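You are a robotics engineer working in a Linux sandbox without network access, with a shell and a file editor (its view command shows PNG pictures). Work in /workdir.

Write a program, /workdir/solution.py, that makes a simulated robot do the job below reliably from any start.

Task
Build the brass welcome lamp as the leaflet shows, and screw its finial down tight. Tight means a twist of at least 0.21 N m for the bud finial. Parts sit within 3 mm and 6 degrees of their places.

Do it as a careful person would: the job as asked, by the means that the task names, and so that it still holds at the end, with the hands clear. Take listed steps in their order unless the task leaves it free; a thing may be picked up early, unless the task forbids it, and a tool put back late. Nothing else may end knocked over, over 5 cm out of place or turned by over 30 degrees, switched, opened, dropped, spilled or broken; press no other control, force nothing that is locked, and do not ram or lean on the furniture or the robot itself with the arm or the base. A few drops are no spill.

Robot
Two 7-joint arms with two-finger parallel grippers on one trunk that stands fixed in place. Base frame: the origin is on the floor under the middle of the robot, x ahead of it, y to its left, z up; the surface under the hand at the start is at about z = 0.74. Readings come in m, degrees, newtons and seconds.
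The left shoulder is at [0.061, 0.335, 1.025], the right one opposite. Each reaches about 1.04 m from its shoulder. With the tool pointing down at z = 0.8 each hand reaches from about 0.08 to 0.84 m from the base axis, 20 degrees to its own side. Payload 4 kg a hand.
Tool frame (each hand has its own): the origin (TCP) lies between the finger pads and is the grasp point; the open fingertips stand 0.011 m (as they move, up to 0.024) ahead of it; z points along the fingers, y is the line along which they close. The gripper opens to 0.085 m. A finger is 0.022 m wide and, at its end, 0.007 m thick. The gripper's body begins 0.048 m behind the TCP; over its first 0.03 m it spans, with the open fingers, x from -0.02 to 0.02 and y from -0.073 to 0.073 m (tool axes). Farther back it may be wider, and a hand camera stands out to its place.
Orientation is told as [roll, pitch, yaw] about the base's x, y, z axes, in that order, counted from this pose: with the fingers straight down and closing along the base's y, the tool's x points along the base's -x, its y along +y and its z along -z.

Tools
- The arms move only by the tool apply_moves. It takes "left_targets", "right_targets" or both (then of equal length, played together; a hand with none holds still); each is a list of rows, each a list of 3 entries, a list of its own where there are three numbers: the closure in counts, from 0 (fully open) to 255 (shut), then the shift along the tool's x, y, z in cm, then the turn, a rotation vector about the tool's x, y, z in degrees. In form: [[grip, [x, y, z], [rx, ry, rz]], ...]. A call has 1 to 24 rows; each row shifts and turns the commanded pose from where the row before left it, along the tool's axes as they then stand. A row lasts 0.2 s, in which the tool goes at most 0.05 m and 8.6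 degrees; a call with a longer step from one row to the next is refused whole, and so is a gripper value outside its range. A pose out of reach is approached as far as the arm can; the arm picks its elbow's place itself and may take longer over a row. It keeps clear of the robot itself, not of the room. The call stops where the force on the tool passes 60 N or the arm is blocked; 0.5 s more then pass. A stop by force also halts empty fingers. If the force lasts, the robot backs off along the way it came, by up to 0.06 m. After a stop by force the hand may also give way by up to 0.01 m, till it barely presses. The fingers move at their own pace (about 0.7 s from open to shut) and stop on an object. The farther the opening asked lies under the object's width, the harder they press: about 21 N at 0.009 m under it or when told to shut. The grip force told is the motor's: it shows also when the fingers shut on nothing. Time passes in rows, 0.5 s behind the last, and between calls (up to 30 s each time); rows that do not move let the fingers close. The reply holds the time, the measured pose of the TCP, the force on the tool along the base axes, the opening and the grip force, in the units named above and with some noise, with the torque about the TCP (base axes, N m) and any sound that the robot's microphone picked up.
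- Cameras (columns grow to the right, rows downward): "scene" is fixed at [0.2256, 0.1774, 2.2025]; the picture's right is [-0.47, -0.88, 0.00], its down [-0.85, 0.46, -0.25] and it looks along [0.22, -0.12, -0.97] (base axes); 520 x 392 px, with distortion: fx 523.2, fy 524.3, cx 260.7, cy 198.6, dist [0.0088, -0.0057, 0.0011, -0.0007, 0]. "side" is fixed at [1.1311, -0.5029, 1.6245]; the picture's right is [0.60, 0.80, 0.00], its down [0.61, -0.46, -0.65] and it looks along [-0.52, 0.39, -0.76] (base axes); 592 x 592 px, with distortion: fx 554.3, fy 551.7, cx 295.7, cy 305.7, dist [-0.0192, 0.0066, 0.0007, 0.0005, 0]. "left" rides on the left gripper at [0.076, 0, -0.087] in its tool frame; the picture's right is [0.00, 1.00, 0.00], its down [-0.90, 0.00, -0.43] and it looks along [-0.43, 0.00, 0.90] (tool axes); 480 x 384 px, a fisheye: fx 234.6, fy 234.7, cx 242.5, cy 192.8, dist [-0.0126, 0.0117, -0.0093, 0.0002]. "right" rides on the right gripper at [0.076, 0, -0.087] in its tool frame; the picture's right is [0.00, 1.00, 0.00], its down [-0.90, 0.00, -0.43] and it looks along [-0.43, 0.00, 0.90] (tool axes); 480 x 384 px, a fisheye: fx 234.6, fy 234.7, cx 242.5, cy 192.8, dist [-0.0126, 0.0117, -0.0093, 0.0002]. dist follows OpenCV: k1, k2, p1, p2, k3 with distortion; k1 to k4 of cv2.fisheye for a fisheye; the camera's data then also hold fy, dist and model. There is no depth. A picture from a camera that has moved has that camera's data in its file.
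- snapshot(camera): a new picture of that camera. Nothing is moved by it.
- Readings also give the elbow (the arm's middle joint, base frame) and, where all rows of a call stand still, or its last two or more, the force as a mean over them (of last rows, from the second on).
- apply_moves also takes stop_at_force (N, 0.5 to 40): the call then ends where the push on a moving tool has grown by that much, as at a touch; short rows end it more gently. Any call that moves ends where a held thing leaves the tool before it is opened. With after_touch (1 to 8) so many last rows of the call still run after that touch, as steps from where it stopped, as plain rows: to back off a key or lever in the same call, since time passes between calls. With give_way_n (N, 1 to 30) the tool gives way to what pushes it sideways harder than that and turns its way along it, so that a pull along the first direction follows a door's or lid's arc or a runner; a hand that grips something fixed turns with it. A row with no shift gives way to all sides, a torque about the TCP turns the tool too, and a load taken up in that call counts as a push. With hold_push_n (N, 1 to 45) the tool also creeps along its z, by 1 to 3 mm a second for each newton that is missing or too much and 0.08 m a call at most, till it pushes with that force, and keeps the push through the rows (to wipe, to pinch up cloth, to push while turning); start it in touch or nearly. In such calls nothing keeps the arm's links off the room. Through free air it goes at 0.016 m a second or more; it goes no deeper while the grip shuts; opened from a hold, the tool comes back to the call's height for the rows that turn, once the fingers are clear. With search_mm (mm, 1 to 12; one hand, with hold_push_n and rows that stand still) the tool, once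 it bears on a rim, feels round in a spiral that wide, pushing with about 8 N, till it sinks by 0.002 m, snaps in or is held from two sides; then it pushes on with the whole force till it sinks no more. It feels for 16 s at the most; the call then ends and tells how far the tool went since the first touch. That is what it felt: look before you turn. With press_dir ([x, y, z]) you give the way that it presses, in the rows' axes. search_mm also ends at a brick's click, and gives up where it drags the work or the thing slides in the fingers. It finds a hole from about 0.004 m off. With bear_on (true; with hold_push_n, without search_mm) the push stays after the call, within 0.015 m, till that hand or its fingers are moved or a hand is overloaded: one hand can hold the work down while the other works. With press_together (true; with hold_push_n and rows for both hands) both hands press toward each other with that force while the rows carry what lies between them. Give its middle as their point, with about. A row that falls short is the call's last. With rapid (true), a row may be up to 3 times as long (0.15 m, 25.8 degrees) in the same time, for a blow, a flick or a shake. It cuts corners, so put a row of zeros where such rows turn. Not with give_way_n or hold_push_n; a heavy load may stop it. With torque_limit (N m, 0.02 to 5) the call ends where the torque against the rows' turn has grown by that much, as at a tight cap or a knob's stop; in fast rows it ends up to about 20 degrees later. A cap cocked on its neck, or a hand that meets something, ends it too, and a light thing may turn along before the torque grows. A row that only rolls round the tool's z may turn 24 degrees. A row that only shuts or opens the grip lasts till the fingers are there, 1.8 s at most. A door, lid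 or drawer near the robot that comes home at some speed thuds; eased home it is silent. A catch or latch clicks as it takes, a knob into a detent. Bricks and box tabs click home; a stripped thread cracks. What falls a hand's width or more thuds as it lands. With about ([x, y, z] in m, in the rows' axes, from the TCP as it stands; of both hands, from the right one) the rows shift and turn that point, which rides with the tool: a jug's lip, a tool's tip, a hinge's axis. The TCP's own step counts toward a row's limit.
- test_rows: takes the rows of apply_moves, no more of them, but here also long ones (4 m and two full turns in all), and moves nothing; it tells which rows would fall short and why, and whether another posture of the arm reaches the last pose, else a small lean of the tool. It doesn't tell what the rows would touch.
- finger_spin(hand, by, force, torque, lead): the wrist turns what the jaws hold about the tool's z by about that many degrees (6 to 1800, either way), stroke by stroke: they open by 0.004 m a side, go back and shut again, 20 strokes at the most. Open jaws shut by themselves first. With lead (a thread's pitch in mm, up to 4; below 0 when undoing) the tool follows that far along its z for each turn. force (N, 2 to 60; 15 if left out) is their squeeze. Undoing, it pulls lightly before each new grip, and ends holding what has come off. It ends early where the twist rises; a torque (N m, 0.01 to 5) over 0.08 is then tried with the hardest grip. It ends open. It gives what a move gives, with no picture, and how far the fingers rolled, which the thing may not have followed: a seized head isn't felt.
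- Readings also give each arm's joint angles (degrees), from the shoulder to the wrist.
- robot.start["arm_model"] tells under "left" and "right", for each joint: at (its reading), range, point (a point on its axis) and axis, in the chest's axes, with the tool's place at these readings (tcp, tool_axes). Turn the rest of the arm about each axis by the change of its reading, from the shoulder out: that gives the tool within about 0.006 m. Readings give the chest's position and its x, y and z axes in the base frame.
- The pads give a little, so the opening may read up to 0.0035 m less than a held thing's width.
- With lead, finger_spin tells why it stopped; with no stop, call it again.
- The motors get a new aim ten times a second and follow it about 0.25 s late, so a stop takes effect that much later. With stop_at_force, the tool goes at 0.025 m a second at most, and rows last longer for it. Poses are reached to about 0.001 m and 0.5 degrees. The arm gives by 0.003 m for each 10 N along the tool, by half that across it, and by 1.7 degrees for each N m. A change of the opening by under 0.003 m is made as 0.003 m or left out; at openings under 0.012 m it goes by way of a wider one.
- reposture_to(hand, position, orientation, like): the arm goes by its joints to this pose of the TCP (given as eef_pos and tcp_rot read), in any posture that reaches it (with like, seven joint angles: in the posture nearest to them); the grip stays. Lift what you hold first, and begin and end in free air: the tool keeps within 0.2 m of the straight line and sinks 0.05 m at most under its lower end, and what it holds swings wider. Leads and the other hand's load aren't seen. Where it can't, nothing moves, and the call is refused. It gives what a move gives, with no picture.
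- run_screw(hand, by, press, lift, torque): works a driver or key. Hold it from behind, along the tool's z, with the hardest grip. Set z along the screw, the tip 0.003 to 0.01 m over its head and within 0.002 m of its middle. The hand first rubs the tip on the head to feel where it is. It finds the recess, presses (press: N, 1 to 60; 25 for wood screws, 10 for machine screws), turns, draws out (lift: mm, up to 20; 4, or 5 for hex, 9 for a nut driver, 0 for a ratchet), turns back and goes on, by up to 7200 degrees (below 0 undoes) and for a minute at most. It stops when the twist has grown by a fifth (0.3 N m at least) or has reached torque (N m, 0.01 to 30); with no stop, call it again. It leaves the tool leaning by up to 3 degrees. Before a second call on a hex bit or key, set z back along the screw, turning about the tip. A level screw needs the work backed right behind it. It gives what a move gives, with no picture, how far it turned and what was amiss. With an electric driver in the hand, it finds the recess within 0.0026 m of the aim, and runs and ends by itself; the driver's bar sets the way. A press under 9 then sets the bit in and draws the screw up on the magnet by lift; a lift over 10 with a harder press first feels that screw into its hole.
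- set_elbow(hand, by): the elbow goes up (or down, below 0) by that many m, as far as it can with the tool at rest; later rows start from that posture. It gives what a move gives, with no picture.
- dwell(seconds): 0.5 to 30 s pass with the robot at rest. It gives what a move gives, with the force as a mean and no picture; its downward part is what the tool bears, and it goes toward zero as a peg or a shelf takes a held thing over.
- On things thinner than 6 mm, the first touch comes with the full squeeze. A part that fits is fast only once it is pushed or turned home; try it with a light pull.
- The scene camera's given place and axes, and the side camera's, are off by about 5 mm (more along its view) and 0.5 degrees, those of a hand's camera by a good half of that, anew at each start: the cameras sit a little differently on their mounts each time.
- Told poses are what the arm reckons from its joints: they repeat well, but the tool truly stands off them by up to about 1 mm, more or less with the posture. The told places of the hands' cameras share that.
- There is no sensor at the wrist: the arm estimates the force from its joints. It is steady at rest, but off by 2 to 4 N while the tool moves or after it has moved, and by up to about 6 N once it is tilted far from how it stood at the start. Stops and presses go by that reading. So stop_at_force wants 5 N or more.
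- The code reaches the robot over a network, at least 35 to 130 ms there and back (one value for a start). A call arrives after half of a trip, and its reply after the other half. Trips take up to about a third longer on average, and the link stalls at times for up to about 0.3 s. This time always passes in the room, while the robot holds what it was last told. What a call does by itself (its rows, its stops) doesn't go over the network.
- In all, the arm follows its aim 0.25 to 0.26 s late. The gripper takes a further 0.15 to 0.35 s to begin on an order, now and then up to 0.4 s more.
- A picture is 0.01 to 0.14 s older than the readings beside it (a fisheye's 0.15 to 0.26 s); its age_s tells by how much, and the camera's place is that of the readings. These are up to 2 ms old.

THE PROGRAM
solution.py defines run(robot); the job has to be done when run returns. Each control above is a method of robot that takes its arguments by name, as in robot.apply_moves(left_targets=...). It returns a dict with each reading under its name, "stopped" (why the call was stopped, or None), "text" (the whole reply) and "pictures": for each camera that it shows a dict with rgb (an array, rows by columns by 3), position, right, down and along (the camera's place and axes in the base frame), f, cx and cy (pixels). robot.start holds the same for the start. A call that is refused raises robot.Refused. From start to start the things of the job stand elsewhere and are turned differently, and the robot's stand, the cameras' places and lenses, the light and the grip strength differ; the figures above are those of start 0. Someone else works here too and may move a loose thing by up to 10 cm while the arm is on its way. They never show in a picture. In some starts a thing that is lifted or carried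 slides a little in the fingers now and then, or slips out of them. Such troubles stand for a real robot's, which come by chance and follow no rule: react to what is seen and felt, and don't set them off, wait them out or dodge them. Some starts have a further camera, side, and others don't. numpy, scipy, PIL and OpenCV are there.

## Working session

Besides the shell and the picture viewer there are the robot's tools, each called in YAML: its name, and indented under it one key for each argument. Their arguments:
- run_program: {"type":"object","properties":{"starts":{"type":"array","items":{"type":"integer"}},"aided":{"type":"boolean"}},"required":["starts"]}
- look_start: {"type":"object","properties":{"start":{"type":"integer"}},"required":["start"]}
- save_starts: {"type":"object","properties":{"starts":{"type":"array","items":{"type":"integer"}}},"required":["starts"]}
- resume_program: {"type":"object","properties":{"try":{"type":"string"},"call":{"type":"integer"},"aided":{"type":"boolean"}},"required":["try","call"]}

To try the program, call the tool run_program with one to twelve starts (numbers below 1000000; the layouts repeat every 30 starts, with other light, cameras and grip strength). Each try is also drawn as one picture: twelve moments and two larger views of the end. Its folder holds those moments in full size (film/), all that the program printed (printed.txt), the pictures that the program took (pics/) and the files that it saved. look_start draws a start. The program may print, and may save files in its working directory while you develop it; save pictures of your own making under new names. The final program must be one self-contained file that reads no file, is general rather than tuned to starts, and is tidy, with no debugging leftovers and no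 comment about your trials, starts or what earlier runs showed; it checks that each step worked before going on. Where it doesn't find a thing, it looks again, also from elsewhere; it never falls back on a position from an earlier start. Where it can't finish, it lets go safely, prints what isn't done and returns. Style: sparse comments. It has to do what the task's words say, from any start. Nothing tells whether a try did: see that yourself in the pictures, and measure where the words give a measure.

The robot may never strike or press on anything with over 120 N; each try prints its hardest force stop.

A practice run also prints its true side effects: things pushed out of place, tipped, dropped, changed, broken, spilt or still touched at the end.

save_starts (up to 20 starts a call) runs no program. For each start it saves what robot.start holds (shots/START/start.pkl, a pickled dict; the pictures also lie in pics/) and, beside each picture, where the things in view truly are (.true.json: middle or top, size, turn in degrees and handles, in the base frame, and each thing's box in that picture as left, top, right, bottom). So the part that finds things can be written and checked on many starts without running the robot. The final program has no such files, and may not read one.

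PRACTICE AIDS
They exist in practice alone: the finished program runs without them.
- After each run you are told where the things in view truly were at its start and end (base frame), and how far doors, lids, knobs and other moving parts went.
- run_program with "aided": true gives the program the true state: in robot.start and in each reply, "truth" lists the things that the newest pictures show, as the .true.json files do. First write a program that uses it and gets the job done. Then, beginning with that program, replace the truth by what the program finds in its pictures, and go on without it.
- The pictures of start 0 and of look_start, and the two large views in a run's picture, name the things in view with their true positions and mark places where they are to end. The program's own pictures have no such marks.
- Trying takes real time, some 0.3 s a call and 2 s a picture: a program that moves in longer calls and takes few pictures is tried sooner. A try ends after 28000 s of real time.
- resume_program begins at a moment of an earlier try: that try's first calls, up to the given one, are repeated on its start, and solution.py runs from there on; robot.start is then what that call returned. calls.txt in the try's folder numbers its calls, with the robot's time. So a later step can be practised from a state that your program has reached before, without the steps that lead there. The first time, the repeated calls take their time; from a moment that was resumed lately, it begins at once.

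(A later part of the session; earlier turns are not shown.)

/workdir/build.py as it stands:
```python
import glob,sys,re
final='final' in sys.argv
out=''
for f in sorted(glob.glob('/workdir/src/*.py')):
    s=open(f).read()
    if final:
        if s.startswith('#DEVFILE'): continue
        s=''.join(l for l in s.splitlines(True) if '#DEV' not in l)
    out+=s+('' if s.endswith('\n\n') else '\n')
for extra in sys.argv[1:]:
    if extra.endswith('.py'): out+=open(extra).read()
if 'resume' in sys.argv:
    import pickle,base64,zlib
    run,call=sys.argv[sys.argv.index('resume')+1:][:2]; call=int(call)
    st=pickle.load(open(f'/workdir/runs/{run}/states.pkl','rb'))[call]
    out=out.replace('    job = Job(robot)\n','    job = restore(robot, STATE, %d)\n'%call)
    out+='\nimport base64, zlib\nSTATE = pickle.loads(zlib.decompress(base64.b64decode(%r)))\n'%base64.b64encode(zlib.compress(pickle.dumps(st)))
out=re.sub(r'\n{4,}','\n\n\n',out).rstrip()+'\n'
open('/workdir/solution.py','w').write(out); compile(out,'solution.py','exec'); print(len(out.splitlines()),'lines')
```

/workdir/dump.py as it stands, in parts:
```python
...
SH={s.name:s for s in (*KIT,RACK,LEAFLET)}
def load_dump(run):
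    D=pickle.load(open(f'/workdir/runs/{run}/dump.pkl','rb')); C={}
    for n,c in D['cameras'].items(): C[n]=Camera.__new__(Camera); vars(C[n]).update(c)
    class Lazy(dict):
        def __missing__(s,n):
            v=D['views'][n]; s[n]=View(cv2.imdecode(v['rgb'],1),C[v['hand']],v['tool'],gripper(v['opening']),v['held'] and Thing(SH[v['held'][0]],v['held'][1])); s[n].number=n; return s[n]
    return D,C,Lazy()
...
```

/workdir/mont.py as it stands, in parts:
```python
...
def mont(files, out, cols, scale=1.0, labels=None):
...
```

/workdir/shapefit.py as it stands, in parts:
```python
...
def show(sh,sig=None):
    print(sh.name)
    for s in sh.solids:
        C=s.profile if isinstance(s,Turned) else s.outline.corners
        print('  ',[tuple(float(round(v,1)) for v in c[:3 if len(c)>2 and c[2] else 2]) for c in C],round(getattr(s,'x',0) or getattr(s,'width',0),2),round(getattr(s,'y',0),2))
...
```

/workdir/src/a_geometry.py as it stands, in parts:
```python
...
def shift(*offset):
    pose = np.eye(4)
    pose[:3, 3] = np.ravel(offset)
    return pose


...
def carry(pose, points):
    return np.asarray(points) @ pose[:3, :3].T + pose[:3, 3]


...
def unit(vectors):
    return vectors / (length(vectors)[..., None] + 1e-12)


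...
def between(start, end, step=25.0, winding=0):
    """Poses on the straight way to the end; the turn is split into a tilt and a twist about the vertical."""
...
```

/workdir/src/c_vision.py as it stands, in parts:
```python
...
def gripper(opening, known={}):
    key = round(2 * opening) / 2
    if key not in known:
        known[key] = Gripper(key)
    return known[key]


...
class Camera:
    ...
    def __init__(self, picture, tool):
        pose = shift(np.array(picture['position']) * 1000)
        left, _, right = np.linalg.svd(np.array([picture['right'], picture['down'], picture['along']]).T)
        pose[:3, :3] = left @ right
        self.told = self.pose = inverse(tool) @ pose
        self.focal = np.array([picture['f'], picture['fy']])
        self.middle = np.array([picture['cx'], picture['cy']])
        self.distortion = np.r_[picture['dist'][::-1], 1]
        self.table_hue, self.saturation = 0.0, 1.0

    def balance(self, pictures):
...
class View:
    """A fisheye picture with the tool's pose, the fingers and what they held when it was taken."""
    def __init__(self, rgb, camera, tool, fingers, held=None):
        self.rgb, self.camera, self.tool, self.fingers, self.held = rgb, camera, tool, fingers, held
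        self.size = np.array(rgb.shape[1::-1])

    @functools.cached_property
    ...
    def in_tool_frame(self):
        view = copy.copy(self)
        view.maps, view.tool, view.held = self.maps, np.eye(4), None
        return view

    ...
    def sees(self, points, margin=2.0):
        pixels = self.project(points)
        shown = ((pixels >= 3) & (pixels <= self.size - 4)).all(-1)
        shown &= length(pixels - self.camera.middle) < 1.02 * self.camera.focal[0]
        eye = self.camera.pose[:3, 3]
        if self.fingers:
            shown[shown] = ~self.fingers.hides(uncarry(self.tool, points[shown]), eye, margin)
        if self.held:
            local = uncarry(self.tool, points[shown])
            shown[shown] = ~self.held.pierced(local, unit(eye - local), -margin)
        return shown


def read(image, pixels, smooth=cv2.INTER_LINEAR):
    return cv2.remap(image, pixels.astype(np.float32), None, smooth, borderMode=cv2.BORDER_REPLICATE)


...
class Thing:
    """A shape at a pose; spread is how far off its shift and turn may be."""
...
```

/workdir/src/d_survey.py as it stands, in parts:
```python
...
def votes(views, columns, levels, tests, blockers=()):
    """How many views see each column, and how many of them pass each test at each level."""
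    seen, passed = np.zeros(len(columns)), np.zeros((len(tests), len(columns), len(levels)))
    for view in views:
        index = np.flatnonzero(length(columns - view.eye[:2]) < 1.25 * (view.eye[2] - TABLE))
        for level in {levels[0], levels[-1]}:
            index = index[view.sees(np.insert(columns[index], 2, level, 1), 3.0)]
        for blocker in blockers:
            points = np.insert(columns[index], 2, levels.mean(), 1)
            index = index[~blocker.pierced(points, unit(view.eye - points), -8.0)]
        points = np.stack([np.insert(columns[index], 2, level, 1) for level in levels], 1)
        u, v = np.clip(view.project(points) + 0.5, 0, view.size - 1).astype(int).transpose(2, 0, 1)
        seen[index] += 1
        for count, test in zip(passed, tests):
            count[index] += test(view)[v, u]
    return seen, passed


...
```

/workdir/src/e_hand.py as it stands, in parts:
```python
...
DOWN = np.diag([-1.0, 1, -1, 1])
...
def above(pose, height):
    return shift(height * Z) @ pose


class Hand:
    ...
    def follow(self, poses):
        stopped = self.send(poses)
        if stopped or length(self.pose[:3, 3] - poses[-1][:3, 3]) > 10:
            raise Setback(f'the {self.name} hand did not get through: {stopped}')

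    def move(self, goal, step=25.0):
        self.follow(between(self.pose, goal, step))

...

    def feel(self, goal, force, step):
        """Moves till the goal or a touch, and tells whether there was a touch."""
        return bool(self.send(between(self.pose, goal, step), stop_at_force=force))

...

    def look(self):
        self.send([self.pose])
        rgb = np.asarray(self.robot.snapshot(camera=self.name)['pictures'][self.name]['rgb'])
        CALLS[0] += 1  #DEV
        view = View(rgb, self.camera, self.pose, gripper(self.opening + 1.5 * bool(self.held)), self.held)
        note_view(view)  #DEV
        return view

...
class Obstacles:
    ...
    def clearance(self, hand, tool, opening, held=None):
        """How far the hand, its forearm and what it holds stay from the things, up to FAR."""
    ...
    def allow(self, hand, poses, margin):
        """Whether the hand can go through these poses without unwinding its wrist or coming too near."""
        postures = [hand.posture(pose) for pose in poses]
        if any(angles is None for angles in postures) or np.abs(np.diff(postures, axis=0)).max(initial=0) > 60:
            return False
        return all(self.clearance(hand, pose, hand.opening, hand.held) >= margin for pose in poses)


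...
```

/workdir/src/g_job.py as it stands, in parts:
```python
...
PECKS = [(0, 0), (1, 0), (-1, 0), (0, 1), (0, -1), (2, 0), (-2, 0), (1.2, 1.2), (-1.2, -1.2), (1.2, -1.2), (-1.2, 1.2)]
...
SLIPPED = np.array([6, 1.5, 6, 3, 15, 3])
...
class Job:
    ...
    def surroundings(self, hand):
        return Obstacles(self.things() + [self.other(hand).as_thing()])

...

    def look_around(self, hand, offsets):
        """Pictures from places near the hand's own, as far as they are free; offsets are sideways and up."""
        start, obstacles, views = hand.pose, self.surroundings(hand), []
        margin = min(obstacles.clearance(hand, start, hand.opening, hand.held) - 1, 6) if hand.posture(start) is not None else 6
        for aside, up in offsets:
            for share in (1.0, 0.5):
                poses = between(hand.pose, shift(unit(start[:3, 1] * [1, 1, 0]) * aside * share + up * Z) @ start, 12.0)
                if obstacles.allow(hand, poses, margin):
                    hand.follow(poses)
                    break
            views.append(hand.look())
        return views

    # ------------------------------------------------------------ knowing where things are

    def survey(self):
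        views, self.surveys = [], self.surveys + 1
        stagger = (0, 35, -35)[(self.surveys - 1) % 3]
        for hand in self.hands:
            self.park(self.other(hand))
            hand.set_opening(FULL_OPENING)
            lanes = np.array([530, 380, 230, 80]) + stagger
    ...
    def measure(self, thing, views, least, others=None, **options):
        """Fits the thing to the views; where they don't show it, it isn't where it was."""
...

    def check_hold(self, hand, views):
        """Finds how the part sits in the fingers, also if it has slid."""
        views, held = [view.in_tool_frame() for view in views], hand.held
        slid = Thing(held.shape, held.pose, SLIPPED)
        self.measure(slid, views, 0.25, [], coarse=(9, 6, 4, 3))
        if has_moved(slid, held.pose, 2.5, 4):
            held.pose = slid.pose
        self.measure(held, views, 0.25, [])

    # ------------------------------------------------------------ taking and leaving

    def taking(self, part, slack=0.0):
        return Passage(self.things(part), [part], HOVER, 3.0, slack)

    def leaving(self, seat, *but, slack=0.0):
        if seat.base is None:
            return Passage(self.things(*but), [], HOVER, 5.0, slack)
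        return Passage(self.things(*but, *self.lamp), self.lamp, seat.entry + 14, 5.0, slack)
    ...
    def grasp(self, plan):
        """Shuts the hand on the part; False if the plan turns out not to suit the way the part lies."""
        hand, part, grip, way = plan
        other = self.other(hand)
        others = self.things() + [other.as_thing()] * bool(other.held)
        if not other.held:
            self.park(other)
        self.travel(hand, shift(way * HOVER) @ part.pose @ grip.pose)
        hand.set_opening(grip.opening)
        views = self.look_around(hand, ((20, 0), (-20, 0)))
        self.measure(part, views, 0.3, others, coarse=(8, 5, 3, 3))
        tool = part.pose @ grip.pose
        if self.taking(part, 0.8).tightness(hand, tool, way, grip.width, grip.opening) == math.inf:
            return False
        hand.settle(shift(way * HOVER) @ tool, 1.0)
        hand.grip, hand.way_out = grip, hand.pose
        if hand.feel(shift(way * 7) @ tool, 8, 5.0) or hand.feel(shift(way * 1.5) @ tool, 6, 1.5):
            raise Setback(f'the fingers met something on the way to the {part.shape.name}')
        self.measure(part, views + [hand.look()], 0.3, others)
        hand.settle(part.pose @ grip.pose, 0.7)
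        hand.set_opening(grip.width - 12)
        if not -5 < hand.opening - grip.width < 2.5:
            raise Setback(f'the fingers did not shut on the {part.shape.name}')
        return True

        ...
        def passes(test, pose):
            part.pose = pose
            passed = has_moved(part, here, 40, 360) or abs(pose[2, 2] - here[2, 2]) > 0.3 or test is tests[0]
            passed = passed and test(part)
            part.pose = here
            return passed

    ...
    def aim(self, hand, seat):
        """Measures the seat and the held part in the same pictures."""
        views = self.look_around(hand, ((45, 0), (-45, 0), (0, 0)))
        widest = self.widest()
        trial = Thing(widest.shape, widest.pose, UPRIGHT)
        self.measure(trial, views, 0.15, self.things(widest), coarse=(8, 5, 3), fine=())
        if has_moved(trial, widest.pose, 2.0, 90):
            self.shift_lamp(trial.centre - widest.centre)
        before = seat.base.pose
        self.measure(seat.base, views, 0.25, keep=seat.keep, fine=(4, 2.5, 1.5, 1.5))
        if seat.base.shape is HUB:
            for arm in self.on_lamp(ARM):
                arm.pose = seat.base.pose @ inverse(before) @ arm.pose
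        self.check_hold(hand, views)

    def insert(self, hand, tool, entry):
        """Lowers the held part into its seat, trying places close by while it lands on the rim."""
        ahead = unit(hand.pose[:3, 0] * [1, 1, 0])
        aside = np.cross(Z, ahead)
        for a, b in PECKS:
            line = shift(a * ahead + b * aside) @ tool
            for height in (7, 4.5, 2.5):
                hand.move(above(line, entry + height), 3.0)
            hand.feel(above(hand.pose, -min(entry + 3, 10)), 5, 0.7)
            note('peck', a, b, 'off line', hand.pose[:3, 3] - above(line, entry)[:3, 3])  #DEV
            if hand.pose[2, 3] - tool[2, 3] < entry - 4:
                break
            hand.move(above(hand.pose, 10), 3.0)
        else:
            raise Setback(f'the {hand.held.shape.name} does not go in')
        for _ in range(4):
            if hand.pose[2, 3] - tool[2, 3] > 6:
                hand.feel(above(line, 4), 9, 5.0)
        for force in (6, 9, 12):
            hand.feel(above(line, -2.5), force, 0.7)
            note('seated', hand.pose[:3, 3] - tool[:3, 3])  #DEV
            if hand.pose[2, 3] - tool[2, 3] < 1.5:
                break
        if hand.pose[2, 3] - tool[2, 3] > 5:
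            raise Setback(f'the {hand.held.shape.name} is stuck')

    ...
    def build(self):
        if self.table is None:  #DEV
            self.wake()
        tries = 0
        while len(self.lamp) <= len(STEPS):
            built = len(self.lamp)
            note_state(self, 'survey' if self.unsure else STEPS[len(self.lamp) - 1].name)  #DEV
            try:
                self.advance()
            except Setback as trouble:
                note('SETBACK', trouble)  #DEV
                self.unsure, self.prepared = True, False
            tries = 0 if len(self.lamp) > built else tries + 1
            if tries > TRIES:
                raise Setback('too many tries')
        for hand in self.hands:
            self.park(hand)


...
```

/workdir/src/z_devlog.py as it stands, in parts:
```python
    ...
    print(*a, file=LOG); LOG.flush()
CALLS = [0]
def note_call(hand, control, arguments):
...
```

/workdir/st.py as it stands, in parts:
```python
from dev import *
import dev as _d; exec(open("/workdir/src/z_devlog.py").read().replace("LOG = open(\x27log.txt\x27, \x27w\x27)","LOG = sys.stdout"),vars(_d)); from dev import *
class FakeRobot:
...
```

View /workdir/runs/016_start1/film.png

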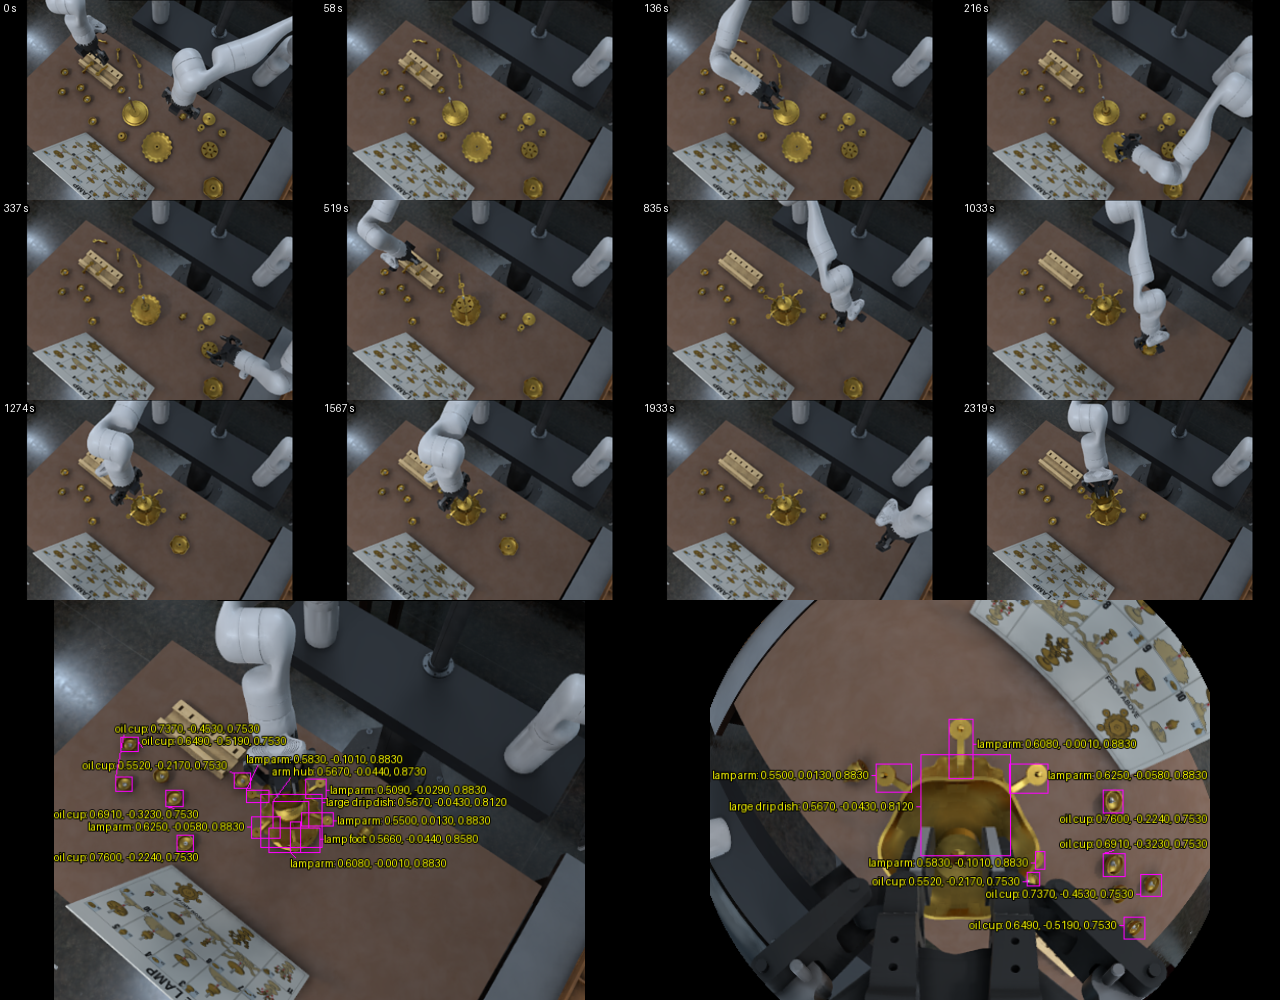

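```bash
cd /workdir; python3 - <<'E'
s=open('src/g_job.py').read()
def swap(a,b,new):
    global s
    s=s[:s.index(a)]+new+s[s.index(b):]
swap("    def look_around(","    # ------------------------------------------------------------ knowing",'''    def look_around(self, hand, offsets, targets=None):
        """Pictures from places beside the hand's own, as far as they are free, drawn back till the targets show."""
        start, obstacles, views = hand.pose, self.surroundings(hand), []
        margin = min(obstacles.clearance(hand, start, hand.opening, hand.held) - 1, 6)
        aside = unit(start[:3, 1] * [1, 1, 0])
        for offset in offsets:
            places = [shift(aside * offset * share + np.cross(aside, Z) * back) @ start
                      for share in (1.0, 0.5, 0.0) for back in range(0, 80, 12)]
            if targets is not None:
                places.sort(key=lambda place: -hand.view(None, place).sees(targets, 4.0).sum())
            ways = (between(hand.pose, place, 12.0) for place in places)
            hand.follow(next((poses for poses in ways if obstacles.allow(hand, poses, margin)), [hand.pose]))
            views.append(hand.look())
        return views

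''')
s=s.replace("((20, 0), (-20, 0))","(20, -20)")
s=s.replace("""        views = self.look_around(hand, ((45, 0), (-45, 0), (0, 0)))
""","""        mouth = carry(seat.base.pose @ seat.poses[0], [seat.entry * Z, max(seat.entry - 25, 0) * Z])
        views = self.look_around(hand, (45, -45, 0), mouth)
""")
s=s.replace("""                self.unsure, self.prepared = True, False
""","""                self.unsure, self.prepared = True, False
                CALLS[1] += 1  #DEV
                if CALLS[1] > MAX_SETBACKS: raise SystemExit  #DEV
""")
s=s.replace("""        for a, b in PECKS:
            line = shift(a * ahead + b * aside) @ tool
            for height in (7, 4.5, 2.5):
                hand.move(above(line, entry + height), 3.0)
""","""        for a, b in PECKS:
            line = shift(a * ahead + b * aside) @ tool
            hand.come_down(above(line, entry))
""")
s=s.replace("""        for height in (7, 4.5, 2.5):
            hand.move(above(tool, entry + height), 3.0)
        hand.feel(above(tool, 0), 5, 0.7)
""","""        hand.come_down(above(tool, entry))
        hand.feel(above(tool, 0), 5, 0.7)
""")
open('src/g_job.py','w').write(s)
s=open('src/e_hand.py').read()
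s=s.replace("""        view = View(rgb, self.camera, self.pose, gripper(self.opening + 1.5 * bool(self.held)), self.held)
""","""        view = self.view(rgb, self.pose)
""")
s=s.replace("""    def look(self):""","""    def view(self, rgb, tool):
        return View(rgb, self.camera, tool, gripper(self.opening + 1.5 * bool(self.held)), self.held)

    def look(self):""")
s=s.replace("""    def feel(self, goal""","""    def come_down(self, goal):
        \"\"\"Stops just over the goal, in steps that each make good the last one's error.\"\"\"
        for height, step in ((9, 10.0), (6.5, 3.0), (4.5, 3.0), (2.5, 3.0)):
            self.move(above(goal, height), step)

    def feel(self, goal""")
open('src/e_hand.py','w').write(s)
s=open('src/c_vision.py').read()
s=s.replace("""        self.size = np.array(rgb.shape[1::-1])
""","")
s=s.replace("self.size - 4","self.camera.size - 4")
s=s.replace("""        self.table_hue, self.saturation = 0.0, 1.0
""","""        self.size = np.array(np.shape(picture['rgb'])[1::-1])
        self.table_hue, self.saturation = 0.0, 1.0
""")
open('src/c_vision.py','w').write(s)
s=open('src/d_survey.py').read()
s=s.replace("view.size - 1","view.camera.size - 1")
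open('src/d_survey.py','w').write(s)
s=open('src/z_devlog.py').read()
s=s.replace("CALLS = [0]","CALLS = [0, 0]\nMAX_SETBACKS = 1\nCamera.size = np.array([480, 384])")
open('src/z_devlog.py','w').write(s)
s=open('dump.py').read()
s=s.replace("def load_dump","Camera.size=np.array([480,384])\ndef load_dump")
open('dump.py','w').write(s)
E
python3 -c "
from dev import *
a=unit(DOWN[:3,1]); print(np.cross(a,Z), DOWN[:3,0])"
python3 build.py resume 016_start1 651; grep '^fit' runs/016_start1/log.txt | sed -n '5,40p' | cut -c1-140
```

```text
[1. 0. 0.] [-1.  0.  0.]
1857 lines
fit 4 check_hold arm score 0.83 at [31.1 -0.  37.2] moved [ 1.3 -0.1 -2.4  0.5  8.1  0.2] doubt [0.95, 0.41, 1.6]
fit 5 check_hold arm score 0.83 at [31.1 -0.  37.2] moved [ 0. -0.  0.  0.  0.  0.] doubt [0.37, 0.35, 0.52]
fit 6 put_down arm score 0.87 at [ 401.  -217.9  742.8] moved [ 0.9 -0.5 -0.   0.   0.   0.3] doubt [0.24, 0.54, 0.39]
fit 7 grasp arm score 0.70 at [ 400.6 -217.8  742.9] moved [-0.3  0.1  0.1  0.  -0.   0. ] doubt [0.18, 0.35, 0.37]
fit 8 grasp arm score 0.72 at [ 400.8 -217.6  743. ] moved [ 0.2  0.2  0.1  0.  -0.   0.1] doubt [0.13, 0.28, 0.35]
fit 9 check_hold arm score 0.75 at [-17.    0.3  42. ] moved [-0.6  0.5  0.7 -1.2 -0.4  0.2] doubt [0.63, 0.3, 1.23]
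fit 10 check_hold arm score 0.72 at [-16.4   0.   41.5] moved [-0.1  0.2  0.1 -0.2  0.1 -0. ] doubt [0.32, 0.31, 0.52]
fit 11 aim large dish score 0.66 at [567.2 -43.9 803.7] moved [ 0.6 -0.1  0.2  0.  -0.  -0.1] doubt [0.26, 0.19, 0.27]
fit 12 aim hub score 0.75 at [567.1 -43.9 861.4] moved [ 1.1 -0.8  0.2 -0.3 -0.3 -0. ] doubt [0.36, 0.25, 0.7]
fit 13 check_hold arm score 0.65 at [-16.3  -0.1  40.8] moved [ 0.2 -0.1 -0.7  0.2 -0.1  0.1] doubt [0.41, 0.57, 0.81]
fit 14 check_hold arm score 0.65 at [-16.6   0.   41.1] moved [-0.1 -0.  -0.4  0.  -0.4  0.1] doubt [0.25, 0.29, 0.46]
fit 15 add arm score 0.71 at [593.1 -51.1 865.3] moved [ 0.1 -0.8 -0.  -0.2  0.1  0.4] doubt [0.47, 0.24, 0.96]
fit 16 grasp hub cap score 0.81 at [410.  225.9 740.3] moved [ 1.3 -0.2  0.3 -0.   0.1 -0. ] doubt [0.39, 0.2, 0.32]
fit 17 grasp hub cap score 0.81 at [410.2 225.9 740.5] moved [ 0.3  0.   0.2 -0.   0.1  0. ] doubt [0.35, 0.17, 0.26]
fit 18 check_hold hub cap score 0.66 at [13.1  0.1 18.9] moved [ 1.3  0.3 -0.8 -0.   1.4  0. ] doubt [0.59, 0.3, 1.03]
fit 19 check_hold hub cap score 0.83 at [11.7 -0.  19.7] moved [-0.1  0.2 -0.1 -0.  -0.8  0. ] doubt [0.31, 0.31, 0.47]
fit 20 aim large dish score 0.68 at [566.7 -43.2 803.5] moved [ 0.1  0.6  0.  -0.   0.  -0. ] doubt [0.2, 0.29, 0.27]
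fit 21 aim foot score 0.77 at [566.3 -43.5 740.2] moved [-0.1  0.4  0.1  0.  -0.   0. ] doubt [0.14, 0.42, 0.28]
fit 22 check_hold hub cap score 0.63 at [12.9  0.  19.4] moved [ 1.2  0.1 -0.3  0.2  2.1 -0.1] doubt [0.35, 0.17, 0.61]
fit 23 check_hold hub cap score 0.84 at [12.  -0.  19.4] moved [ 0.2  0.  -0.2  0.  -0.1 -0. ] doubt [0.25, 0.17, 0.39]
fit 24 add hub cap score 0.74 at [566.1 -44.4 886.8] moved [-0.2 -0.8  0.5 -0.9  0.1 -0. ] doubt [0.24, 0.51, 0.53]
fit 25 grasp spool sleeve score 0.77 at [476.3 217.  740. ] moved [-0.3 -0.2  0.  -0.  -0.   0. ] doubt [0.28, 0.26, 0.39]
fit 26 grasp spool sleeve score 0.79 at [476.2 216.9 740. ] moved [-0. -0. -0. -0. -0.  0.] doubt [0.19, 0.2, 0.38]
fit 27 check_hold spool sleeve score 0.73 at [-15.3  -0.1  59.4] moved [-0.3  0.1  0.5  0.1 -0.4  0. ] doubt [1.19, 0.32, 1.86]
fit 28 check_hold spool sleeve score 0.72 at [-15.   -0.1  58.9] moved [-0.   0.1  0.1  0.1 -0.4  0. ] doubt [0.37, 0.3, 0.5]
fit 29 aim large dish score 0.87 at [566.3 -44.  803.5] moved [-0.3 -0.2 -0.  -0.   0.  -0.2] doubt [0.28, 0.29, 0.29]
fit 30 aim foot score 0.48 at [566.4 -43.7 740.2] moved [ 0.1 -0.2 -0.  -0.  -0.  -0. ] doubt [0.46, 0.48, 0.3]
fit 31 check_hold spool sleeve score 0.74 at [-14.8   0.   58.8] moved [ 0.2  0.1 -0.1 -0.2  0.1 -0.1] doubt [0.66, 0.19, 1.05]
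fit 32 check_hold spool sleeve score 0.74 at [-14.9  -0.   59. ] moved [ 0.1  0.1  0.1 -0.1  0.1 -0. ] doubt [0.32, 0.18, 0.46]
fit 33 add spool sleeve score 0.66 at [566.4 -43.9 900. ] moved [ 0.  -0.2 -0.2  0.   0.3  0. ] doubt [0.3, 0.4, 0.92]
fit 34 grasp small dish score 0.77 at [667.7 409.1 739.8] moved [ 0.   0.1 -0.1  0.  -0.  -0.1] doubt [0.25, 0.25, 0.38]
fit 35 grasp small dish score 0.76 at [667.7 409.1 739.5] moved [ 0.  -0.  -0.2  0.   0.   0.1] doubt [0.18, 0.18, 0.35]
fit 36 check_hold small dish score 0.76 at [-11.6   0.   33. ] moved [-0.3  0.   1.4 -0.1  0.2  0. ] doubt [0.38, 0.25, 0.89]
fit 37 check_hold small dish score 0.71 at [-11.5   0.   31.8] moved [-0.1  0.   0.2  0.  -0.5 -0. ] doubt [0.26, 0.26, 0.5]
fit 38 aim large dish score 0.93 at [566.3 -43.1 803.5] moved [-0.3  0.7  0.  -0.   0.  -0. ] doubt [0.29, 0.26, 0.29]
fit 39 aim foot score 0.00 at [566.4 -43.7 740.2] moved [0. 0. 0. 0. 0. 0.] doubt [20.0, 20.0, 0.3]
```

resume_program:
  try: "016_start1"
  call: 651

```text
start 1: the program crashed; ended at 941 s after 47 calls; force stops 0; side effects: none; picture: runs/017_start1/film.png
truly, at the start (base frame, m): lamp foot middle [0.602, -0.087, 0.858], turned -92.0 degrees; bell sleeve middle [0.732, -0.064, 0.758], turned -125.0 degrees; large drip dish middle [0.672, 0.1, 0.749], turned -80.0 degrees; ball sleeve middle [0.435, 0.312, 0.76], turned -81.0 degrees; arm hub middle [0.537, 0.307, 0.752], turned -129.0 degrees; lamp arm middle [0.453, -0.174, 0.75], turned 43.0 degrees; oil cup middle [0.552, -0.217, 0.753], turned -64.0 degrees; lamp arm middle [0.371, -0.26, 0.75], turned 65.0 degrees; oil cup middle [0.691, -0.323, 0.753], turned 161.0 degrees; lamp arm middle [0.528, -0.365, 0.765], turned -3.0 degrees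; oil cup middle [0.649, -0.519, 0.753], turned -7.0 degrees; lamp arm middle [0.398, -0.5, 0.75], turned -64.0 degrees; oil cup middle [0.76, -0.224, 0.753], turned -40.0 degrees; lamp arm middle [0.556, -0.44, 0.761], turned 171.0 degrees; oil cup middle [0.737, -0.453, 0.753], turned 176.0 degrees; lamp arm middle [0.399, -0.366, 0.75], turned -140.0 degrees
truly, at the end (base frame, m): lamp foot middle [0.566, -0.044, 0.858], turned -88.0 degrees; large drip dish middle [0.567, -0.043, 0.812], turned -90.0 degrees; ball sleeve middle [0.567, -0.044, 0.841], turned -69.0 degrees; arm hub middle [0.567, -0.044, 0.873], turned -134.0 degrees; lamp arm middle [0.624, -0.058, 0.883], turned -14.0 degrees; oil cup middle [0.552, -0.217, 0.753], turned -64.0 degrees; lamp arm middle [0.526, -0.087, 0.883], turned -134.0 degrees; oil cup middle [0.691, -0.323, 0.753], turned 161.0 degrees; lamp arm middle [0.55, 0.013, 0.883], turned 106.0 degrees; oil cup middle [0.649, -0.519, 0.753], turned -7.0 degrees; lamp arm middle [0.608, -0.001, 0.883], turned 46.0 degrees; oil cup middle [0.76, -0.224, 0.753], turned -40.0 degrees; lamp arm middle [0.583, -0.101, 0.883], turned -74.0 degrees; oil cup middle [0.737, -0.453, 0.753], turned 176.0 degrees; lamp arm middle [0.51, -0.029, 0.883], turned 166.0 degrees; oil cup middle [0.665, -0.391, 0.753], turned -16.0 degrees
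Traceback (most recent call last):
  File "solution.py", line 1799, in run
    job.build()
    ~~~~~~~~~^^
  File "solution.py", line 1783, in build
    self.advance()
    ~~~~~~~~~~~~^^
  File "solution.py", line 1773, in advance
    self.add(STEPS[len(self.lamp) - 1])
    ~~~~~~~~^^^^^^^^^^^^^^^^^^^^^^^^^^^
  File "solution.py", line 1705, in add
    return self.set_aside(parts[self.surveys % len(parts)], self.can_add, self.can_take)
           ~~~~~~~~~~~~~~^^^^^^^^^^^^^^^^^^^^^^^^^^^^^^^^^^^^^^^^^^^^^^^^^^^^^^^^^^^^^^^
  File "solution.py", line 1527, in set_aside
    seat = seat._replace(poses=seat.poses * passes(test, seat.poses[0]))
                               ~~~~~~~~~~~^~~~~~~~~~~~~~~~~~~~~~~~~~~~~
TypeError: can't multiply sequence by non-int of type 'numpy.bool'
```

```bash
cd /workdir; python3 - <<'E'
s=open('src/g_job.py').read()
def swap(a,b,new):
    global s
    s=s[:s.index(a)]+new+s[s.index(b):]
s=s.replace("poses=seat.poses * passes(test, seat.poses[0]))","poses=seat.poses if passes(test, seat.poses[0]) else [])")
swap("    def check_hold(","    # ------------------------------------------------------------ taking and",'''    def check_hold(self, hand, views):
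        """Finds how the part sits in the fingers, also if it has slid."""
        views, held = [view.in_tool_frame() for view in views], hand.held
        slid = Thing(held.shape, held.pose, SLIPPED)
        gain = self.measure(slid, views, 0, [], coarse=(9, 6, 4, 3)) - self.measure(held, views, 0, [])
        if gain > 0.03:
            held.pose = slid.pose
        self.measure(held, views, 0.3, [])

''')
open('src/g_job.py','w').write(s)
E
grep -v '^ \.' runs/017_start1/log.txt | tail -12 | cut -c1-140; grep -h 'check_hold arm' runs/015_start1/log.txt | awk '{print $2,$0}' | sed 's/.*moved \[//; s/\].*//' | awk '{printf "%s ", $5}' | cut -c1-700; python3 build.py resume 017_start1 $(grep 'STEP finial' runs/017_start1/log.txt | head -1 | awk '{print $4}'); tail -2 runs/017_start1/calls.txt; head -2 runs/017_start1/calls.txt
```

```text
fit 0 grasp small dish score 0.76 at [667.8 409.  739.8] moved [ 0.2 -0.  -0.1 -0.   0.  -0.3] doubt [0.25, 0.25, 0.37]
fit 1 grasp small dish score 0.74 at [667.8 409.1 739.6] moved [-0.1  0.  -0.2  0.   0.   0.3] doubt [0.18, 0.18, 0.36]
fit 2 check_hold small dish score 0.74 at [-11.5  -0.   33.1] moved [-0.5  0.3  1.1 -0.1  0.5  0. ] doubt [0.38, 0.26, 0.87]
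fit 3 check_hold small dish score 0.71 at [-11.4  -0.1  32. ] moved [-0.3  0.2  0.1  0.  -0.3  0. ] doubt [0.26, 0.26, 0.5]
fit 4 aim large dish score 0.92 at [566.6 -43.3 803.5] moved [ 0.   0.5 -0.  -0.   0.  -0.1] doubt [0.27, 0.27, 0.28]
fit 5 aim foot score 0.53 at [565.8 -43.2 740.2] moved [-0.6  0.5 -0.  -0.  -0.  -0. ] doubt [0.3, 0.32, 0.29]
fit 6 check_hold small dish score 0.70 at [-11.6   0.   33.2] moved [-0.3  0.1  1.2 -0.1  0.6 -0.1] doubt [0.23, 0.16, 0.54]
fit 7 check_hold small dish score 0.69 at [-11.6  -0.   32.2] moved [-0.3  0.   0.1 -0.1 -0.8 -0.1] doubt [0.19, 0.15, 0.42]
peck 0 0 off line [ 1.  -0.9 -7.1]
seated [-0.1 -0.4 -1.4]
fit 8 add small dish score 0.70 at [565.7 -43.8 944.9] moved [-0.1 -0.6 -0.9 -0.3 -0.2  0.1] doubt [0.26, 0.24, 0.77]
STEP finial call 698 cpu 2 clock 175
-0.7 -0.3 0. 0.1 0. -0.2 0.5 -0.1 0.1 -0.2 0.3 -0.3 2.1 0.5 -1.2 -0.8 0.3 0. -1. 0.4 -8.9 -0.1 8. 0. -1.2 -0.3 -0.7 -0.2 -1.5 -0.6 -0.8 -0.2 -0.6 -0.3 -0.5 -0.1 -0.8 -0.2 -0.7 -0.2 -1.1 -0.5 -0.7 -0.2 1.1 -0.4 1.4 -0.1 -0.4 -0.2 0. -0. -0.4 -0.3 -0.6 -0.1 -1.5 -0.2 -1.2 -0.3 -1. 0.3 -1.1 0.1 0.6 -0.4 -0.8 -0.2 -0.7 -0.2 -0.8 -0.1 -1.4 -0.4 -0.9 -0.2 -1. -0.4 -0.6 -0.3 -0.3 0.1 -0.4 -0.1 -1.4 -0.4 -1. -0.2 -1.1 -0.5 -0.6 -0.3 -0.9 -0.3 0.7 -0.1 -1.5 -0.6 -1.1 -0.3 -1.4 -0.5 -0.9 -0.2 -0.9 -0.2 -0.8 -0.4 -0.4 -0.3 -0.4 -0.1 -0.5 -0.2 -0.4 -0.2 
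1857 lines
697 940.4 s apply_moves
698 940.5 s snapshot
1 1.2 s apply_moves
2 2.8 s apply_moves
```

resume_program:
  try: "017_start1"
  call: 698

```text
start 1: the program ran to its end; ended at 1555 s after 354 calls; force stops 0; side effects: none; picture: runs/018_start1/film.png
truly, at the start (base frame, m): lamp foot middle [0.602, -0.087, 0.858], turned -92.0 degrees; bell sleeve middle [0.732, -0.064, 0.758], turned -125.0 degrees; large drip dish middle [0.672, 0.1, 0.749], turned -80.0 degrees; ball sleeve middle [0.435, 0.312, 0.76], turned -81.0 degrees; arm hub middle [0.537, 0.307, 0.752], turned -129.0 degrees; lamp arm middle [0.453, -0.174, 0.75], turned 43.0 degrees; oil cup middle [0.552, -0.217, 0.753], turned -64.0 degrees; lamp arm middle [0.371, -0.26, 0.75], turned 65.0 degrees; oil cup middle [0.691, -0.323, 0.753], turned 161.0 degrees; lamp arm middle [0.528, -0.365, 0.765], turned -3.0 degrees; oil cup middle [0.649, -0.519, 0.753], turned -7.0 degrees; lamp arm middle [0.398, -0.5, 0.75], turned -64.0 degrees; oil cup middle [0.76, -0.224, 0.753], turned -40.0 degrees; lamp arm middle [0.556, -0.44, 0.761], turned 171.0 degrees; oil cup middle [0.737, -0.453, 0.753], turned 176.0 degrees; lamp arm middle [0.399, -0.366, 0.75], turned -140.0 degrees
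truly, at the end (base frame, m): lamp foot middle [0.567, -0.044, 0.858], turned -88.0 degrees; large drip dish middle [0.567, -0.043, 0.812], turned -90.0 degrees; ball sleeve middle [0.567, -0.043, 0.841], turned -69.0 degrees; arm hub middle [0.567, -0.044, 0.873], turned -134.0 degrees; lamp arm middle [0.624, -0.058, 0.883], turned -14.0 degrees; oil cup middle [0.629, 0.02, 0.906], turned -138.0 degrees; lamp arm middle [0.526, -0.087, 0.883], turned -134.0 degrees; oil cup middle [0.481, -0.022, 0.906], turned 162.0 degrees; lamp arm middle [0.551, 0.013, 0.883], turned 106.0 degrees; oil cup middle [0.653, -0.066, 0.906], turned -6.0 degrees; lamp arm middle [0.608, -0.001, 0.883], turned 46.0 degrees; oil cup middle [0.543, 0.042, 0.906], turned -114.0 degrees; lamp arm middle [0.583, -0.101, 0.883], turned -74.0 degrees; oil cup middle [0.506, -0.108, 0.906], turned -155.0 degrees; lamp arm middle [0.51, -0.029, 0.883], turned 166.0 degrees; oil cup middle [0.591, -0.129, 0.906], turned 38.0 degrees
```

```bash
cd /workdir; grep -v '^ \.' runs/018_start1/log.txt | grep -v '^fit\|^survey\|^left\|^right\|^chest\|^$' | cut -c1-420 | head -60; grep -i 'fing' runs/018_start1/log.txt | grep '^ \.' | cut -c1-150
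```

```text
STEP finial call 699 cpu 1 clock 35
SET ASIDE finial [471.6 116.5 755.9] to [462.5 118. ] right (32, 46.0, 0.5831404958677686) can_add
STEP finial call 733 cpu 2 clock 66
ADD finial [461.8 118.5 764. ] right [32. 46.  0.] cost 0.28 way [0. 0. 1.]
finial touch [-0.1 -0.3  5.2]
spin [0.4 0.4 2.5] 0.09]
fingers rolled: 900.0
strokes: 6
spin [-0.6  0.4  0.1] 17]
fingers rolled: 730.0
strokes: 5
spin [-0.2  0.2  0.3] s: [-22.4, 5.3, 3.0, 89.2, 0.0, 85.4, 25.6]
fingers rolled: 502.0
strokes: 5
stopped: the twist at the wrist rose to the torque asked for
spin [-0.  -0.5  1. ] gles: [-22.4, 5.3, 3.0, 89.2, 0.0, 85.4, 25.6]
fingers rolled: 1.0
strokes: 2
stopped: the twist at the wrist rose to the torque asked for
STEP oil cup call 788 cpu 3 clock 338
ADD oil cup [ 551.2 -216.4  752.5] left [38.  52.   0.1] cost 0.50 way [0. 0. 1.]
peck 0 0 off line [ 0.1 -0.6 -7.5]
seated [ 0.4 -0.7 -0.4]
STEP oil cup call 832 cpu 6 clock 378
ADD oil cup [ 734.7 -452.4  752.9] right [38.  52.   0.1] cost 0.37 way [0. 0. 1.]
peck 0 0 off line [-0.2 -0.  -6.9]
seated [ 0.3 -0.1 -0.6]
STEP oil cup call 877 cpu 6 clock 405
ADD oil cup [ 758.2 -222.4  752.9] right [38.  52.   0.1] cost 0.48 way [0. 0. 1.]
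peck 0 0 off line [ 0.8 -0.1 -7.6]
seated [0.7 0.2 0.6]
STEP oil cup call 919 cpu 7 clock 431
ADD oil cup [ 663.2 -390.   752.9] right [38. 52.  0.] cost 0.09 way [0. 0. 1.]
peck 0 0 off line [ 0.2  0.2 -7.2]
seated [ 0.  -0.3 -1.4]
STEP oil cup call 961 cpu 8 clock 458
ADD oil cup [ 689.5 -324.7  752.8] right [38. 52.  0.] cost 0.10 way [0. 0. 1.]
peck 0 0 off line [-0.2 -0.4 -8.8]
seated [-0.  -0.3 -0.9]
STEP oil cup call 1006 cpu 9 clock 484
ADD oil cup [ 647.7 -517.3  752.9] right [38. 52.  0.] cost 0.51 way [0. 0. 1.]
peck 0 0 off line [ 0.   0.4 -7.7]
seated [ 0.  -0.9 -0.3]
 .770 r fing 0 {'by': 1080, 'force': 20, 'torque': 0.3, 'lead': 1.25} t1095 [ 567.   -44.5 1002.3] F [ 0.8 -1.  -0.5] w48.5 M [0.0, 0.1, -0.02]   fing
 .773 r fing 0 {'by': 1080, 'force': 20, 'torque': 0.3, 'lead': 1.25} t1158 [566.  -44.5 999.9] F [ 0.7 -1.  -0.7] w48.1 M [0.06, 0.08, 0.07]   finger
 .776 r fing 0 {'by': 1080, 'force': 20, 'torque': 0.3, 'lead': 1.25} t1214 [ 566.4  -44.7 1000.1] F [ 1.2 -1.  -1.7] w46.7 M [0.25, 0.34, 0.23] q [ 3
 .779 r fing 0 {'by': 1080, 'force': 20, 'torque': 0.3, 'lead': 1.25} t1227 [ 566.6  -45.4 1000.8] F [ 0.7 -0.8 -1.8] w47.7 M [0.17, 0.08, 0.08] q [ 3
```

```bash
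cd /workdir; grep -n '^ \.76[6-9]\|^ \.77\|^ \.78[0-7]\|^fit .*finial' runs/018_start1/log.txt | cut -c1-330 | sed 's/doubt.*//'; cat runs/018_start1/printed.txt | head; python3 - <<'E'
from dump import *
D,C,V=load_dump('018_start1')
ns=[n for n in D['views'] if 755<n<790]; print(ns)
ims=[cv2.resize(V[n].rgb[90:330,120:360,::-1],None,fx=1.35,fy=1.35,interpolation=cv2.INTER_CUBIC) for n in ns]
mont(ims,'v/d.png',4,labels=ns)
E
```

```text
12:fit 0 grasp finial score 0.67 at [494.1 111.7 755.9] moved [-1.   0.4 -0.1 -0.  -0.   0.4] 
17:fit 1 grasp finial score 0.69 at [494.9 111.6 755.4] moved [ 0.8 -0.  -0.4  0.   0.   0.6] 
24:fit 2 check_hold finial score 0.81 at [-12.3  -0.1  31.7] moved [-0.8  0.1  2.5  0.1  0.6  0.1] 
25:fit 3 check_hold finial score 0.69 at [-11.4   0.1  29.2] moved [ 0.   0.2 -0.  -0.  -0.2 -0. ] 
26:fit 4 check_hold finial score 0.80 at [-12.3  -0.1  31.7] moved [-0.  -0.   0.  -0.  -0.1 -0. ] 
30:fit 5 check_hold finial score 0.80 at [-11.7  -0.   29.9] moved [ 0.6  0.  -1.8  0.  -0.8  0. ] 
31:fit 6 check_hold finial score 0.71 at [-12.3  -0.   31.4] moved [ 0.   0.1 -0.3  0.   0.   0. ] 
32:fit 7 check_hold finial score 0.81 at [-11.7  -0.   29.9] moved [-0.   0.  -0.   0.  -0.1  0. ] 
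39:fit 8 put_down finial score 0.81 at [461.8 118.5 740. ] moved [-0.7  0.5 -0.  -0.  -0.   0. ] 
48:fit 9 grasp finial score 0.61 at [461.8 118.3 739.9] moved [-0.1 -0.2 -0.  -0.   0.   0. ] 
53:fit 10 grasp finial score 0.61 at [462.  118.1 739.9] moved [ 0.2 -0.2 -0.1 -0.   0.   0. ] 
61:fit 11 check_hold finial score 0.67 at [ 0.4  0.1 34.4] moved [-0.1  0.2  0.2 -0.6 -0.2 -0. ] 
62:fit 12 check_hold finial score 0.65 at [ 0.5  0.  34.3] moved [ 0.   0.1  0.  -0.3 -0.  -0. ] 
63:fit 13 check_hold finial score 0.70 at [ 0.4  0.1 34.3] moved [-0.1  0.  -0.  -0.2 -0.1  0. ] 
73:fit 16 check_hold finial score 0.64 at [ 0.5 -0.  34.5] moved [ 0.1 -0.1  0.2  1.3  0.4  0. ] 
74:fit 17 check_hold finial score 0.67 at [ 0.5  0.2 34.3] moved [ 0.1  0.1  0.  -0.5  0.  -0. ] 
75:fit 18 check_hold finial score 0.67 at [ 0.5  0.3 34.3] moved [ 0.   0.1  0.  -0.2  0.  -0. ] 
77: .766 r appl 1  t1026 [ 565.8  -45.2 1016.6] F [ 0.  -1.  -3.6] w31.9 M [0.09, 0.11, 0.08] q [ 15  43  33  54 -20  88  -5] [ 28  40   0  55   2  86 -17]  
78: .767 r appl 1  t1027 [ 566.9  -44.8 1015.3] F [ 0.7 -0.6 -2.2] w31.9 M [-0.07, -0.05, 0.12] q [ 15  43  32  54 -20  88  -4] [ 29  40   0  55   1  86 -17]  
79: .768 r appl 1  t1027 [ 566.9  -44.7 1013.1] F [ 0.8 -0.6 -2.1] w31.9 M [0.02, 0.0, 0.12] q [ 15  43  32  54 -20  87  -4] [ 29  40   0  55   1  86 -17]  
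80: .769 r appl 20 {'stop_at_force': 5} t1032 [ 566.5  -45.2 1005. ] F [ 0.8 -0.6 -1.2] w31.9 M [0.06, 0.15, 0.4] q [ 15  43  32  55 -20  86  -4] [ 28  40   0  56   2  84 -17] row 18 (right hand): TOUCH 
82: .770 r fing 0 {'by': 1080, 'force': 20, 'torque': 0.3, 'lead': 1.25} t1095 [ 567.   -44.5 1002.3] F [ 0.8 -1.  -0.5] w48.5 M [0.0, 0.1, -0.02]   fingers rolled: 900.0 | strokes: 6
101: .771 r appl 1  t1096 [ 567.   -44.5 1002.3] F [ 0.9 -1.  -0.5] w48.5 M [-0.02, 0.11, -0.01]   
102: .773 r fing 0 {'by': 1080, 'force': 20, 'torque': 0.3, 'lead': 1.25} t1158 [566.  -44.5 999.9] F [ 0.7 -1.  -0.7] w48.1 M [0.06, 0.08, 0.07]   fingers rolled: 730.0 | strokes: 5
121: .774 r appl 1  t1158 [566.  -44.5 999.9] F [ 0.6 -1.1 -0.6] w48.1 M [0.07, 0.07, 0.09]   
122: .776 r fing 0 {'by': 1080, 'force': 20, 'torque': 0.3, 'lead': 1.25} t1214 [ 566.4  -44.7 1000.1] F [ 1.2 -1.  -1.7] w46.7 M [0.25, 0.34, 0.23] q [ 36  40 -16  58  12  83 106] [ 29  39   0  58   1  82 113] the twist at the wrist rose to the torque asked for fingers rolled: 502.0 | strokes: 5 | stopped: the twist at the wris
139: .777 r appl 1  t1215 [ 566.4  -44.7 1000.1] F [ 1.3 -1.  -1.7] w46.7 M [0.26, 0.36, 0.23] q [ 36  40 -16  58  12  83 106] [ 29  39   0  58   1  82 113]  
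140: .779 r fing 0 {'by': 1080, 'force': 20, 'torque': 0.3, 'lead': 1.25} t1227 [ 566.6  -45.4 1000.8] F [ 0.7 -0.8 -1.8] w47.7 M [0.17, 0.08, 0.08] q [ 36  40 -17  58  12  83 107] [ 29  39   0  58   1  82 114] the twist at the wrist rose to the torque asked for fingers rolled: 1.0 | strokes: 2 | stopped: the twist at the wrist 
157: .780 r appl 1  t1228 [ 566.6  -45.4 1000.8] F [ 0.7 -0.9 -1.9] w47.7 M [0.18, 0.09, 0.1] q [ 36  40 -17  58  12  83 107] [ 29  39   0  58   1  82 114]  
158: .782 r appl 1  t1228 [ 566.6  -45.4 1000.8] F [ 0.6 -0.8 -1.8] w47.7 M [0.17, 0.07, 0.07] q [ 36  40 -17  58  12  83 107] [ 29  39   0  58   1  82 114]  
159: .783 r appl 5  t1230 [ 566.4  -45.1 1040.4] F [ 1.  -1.1 -2.7] w47.7 M [0.15, 0.26, -0.09] q [ 36  39 -17  52  12  90 108] [ 29  39   0  51   1  89 114]  
160: .784 r appl 1  t1231 [ 566.5  -45.1 1040.4] F [ 1.1 -1.3 -2.4] w47.7 M [0.22, 0.26, -0.03] q [ 36  39 -17  52  12  90 108] [ 29  39   0  51   1  89 114]  
161: .786 r appl 17  t1235 [ 566.9  -45.6 1059.2] F [ 1.1 -1.7 -0.8] w47.7 M [0.39, 0.23, 0.12]   
162: .787 r appl 1  t1236 [ 566.9  -45.5 1058.8] F [ 1.3 -1.6 -1.1] w47.7 M [0.39, 0.22, 0.15]   
163:fit 19 add finial score 0.44 at [567.3 -43.9 964.4] moved [ 0.6  0.1 -1.  -0.  -0.2  0. ] 
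[758, 761, 764, 772, 775, 778, 781, 785, 788]
```

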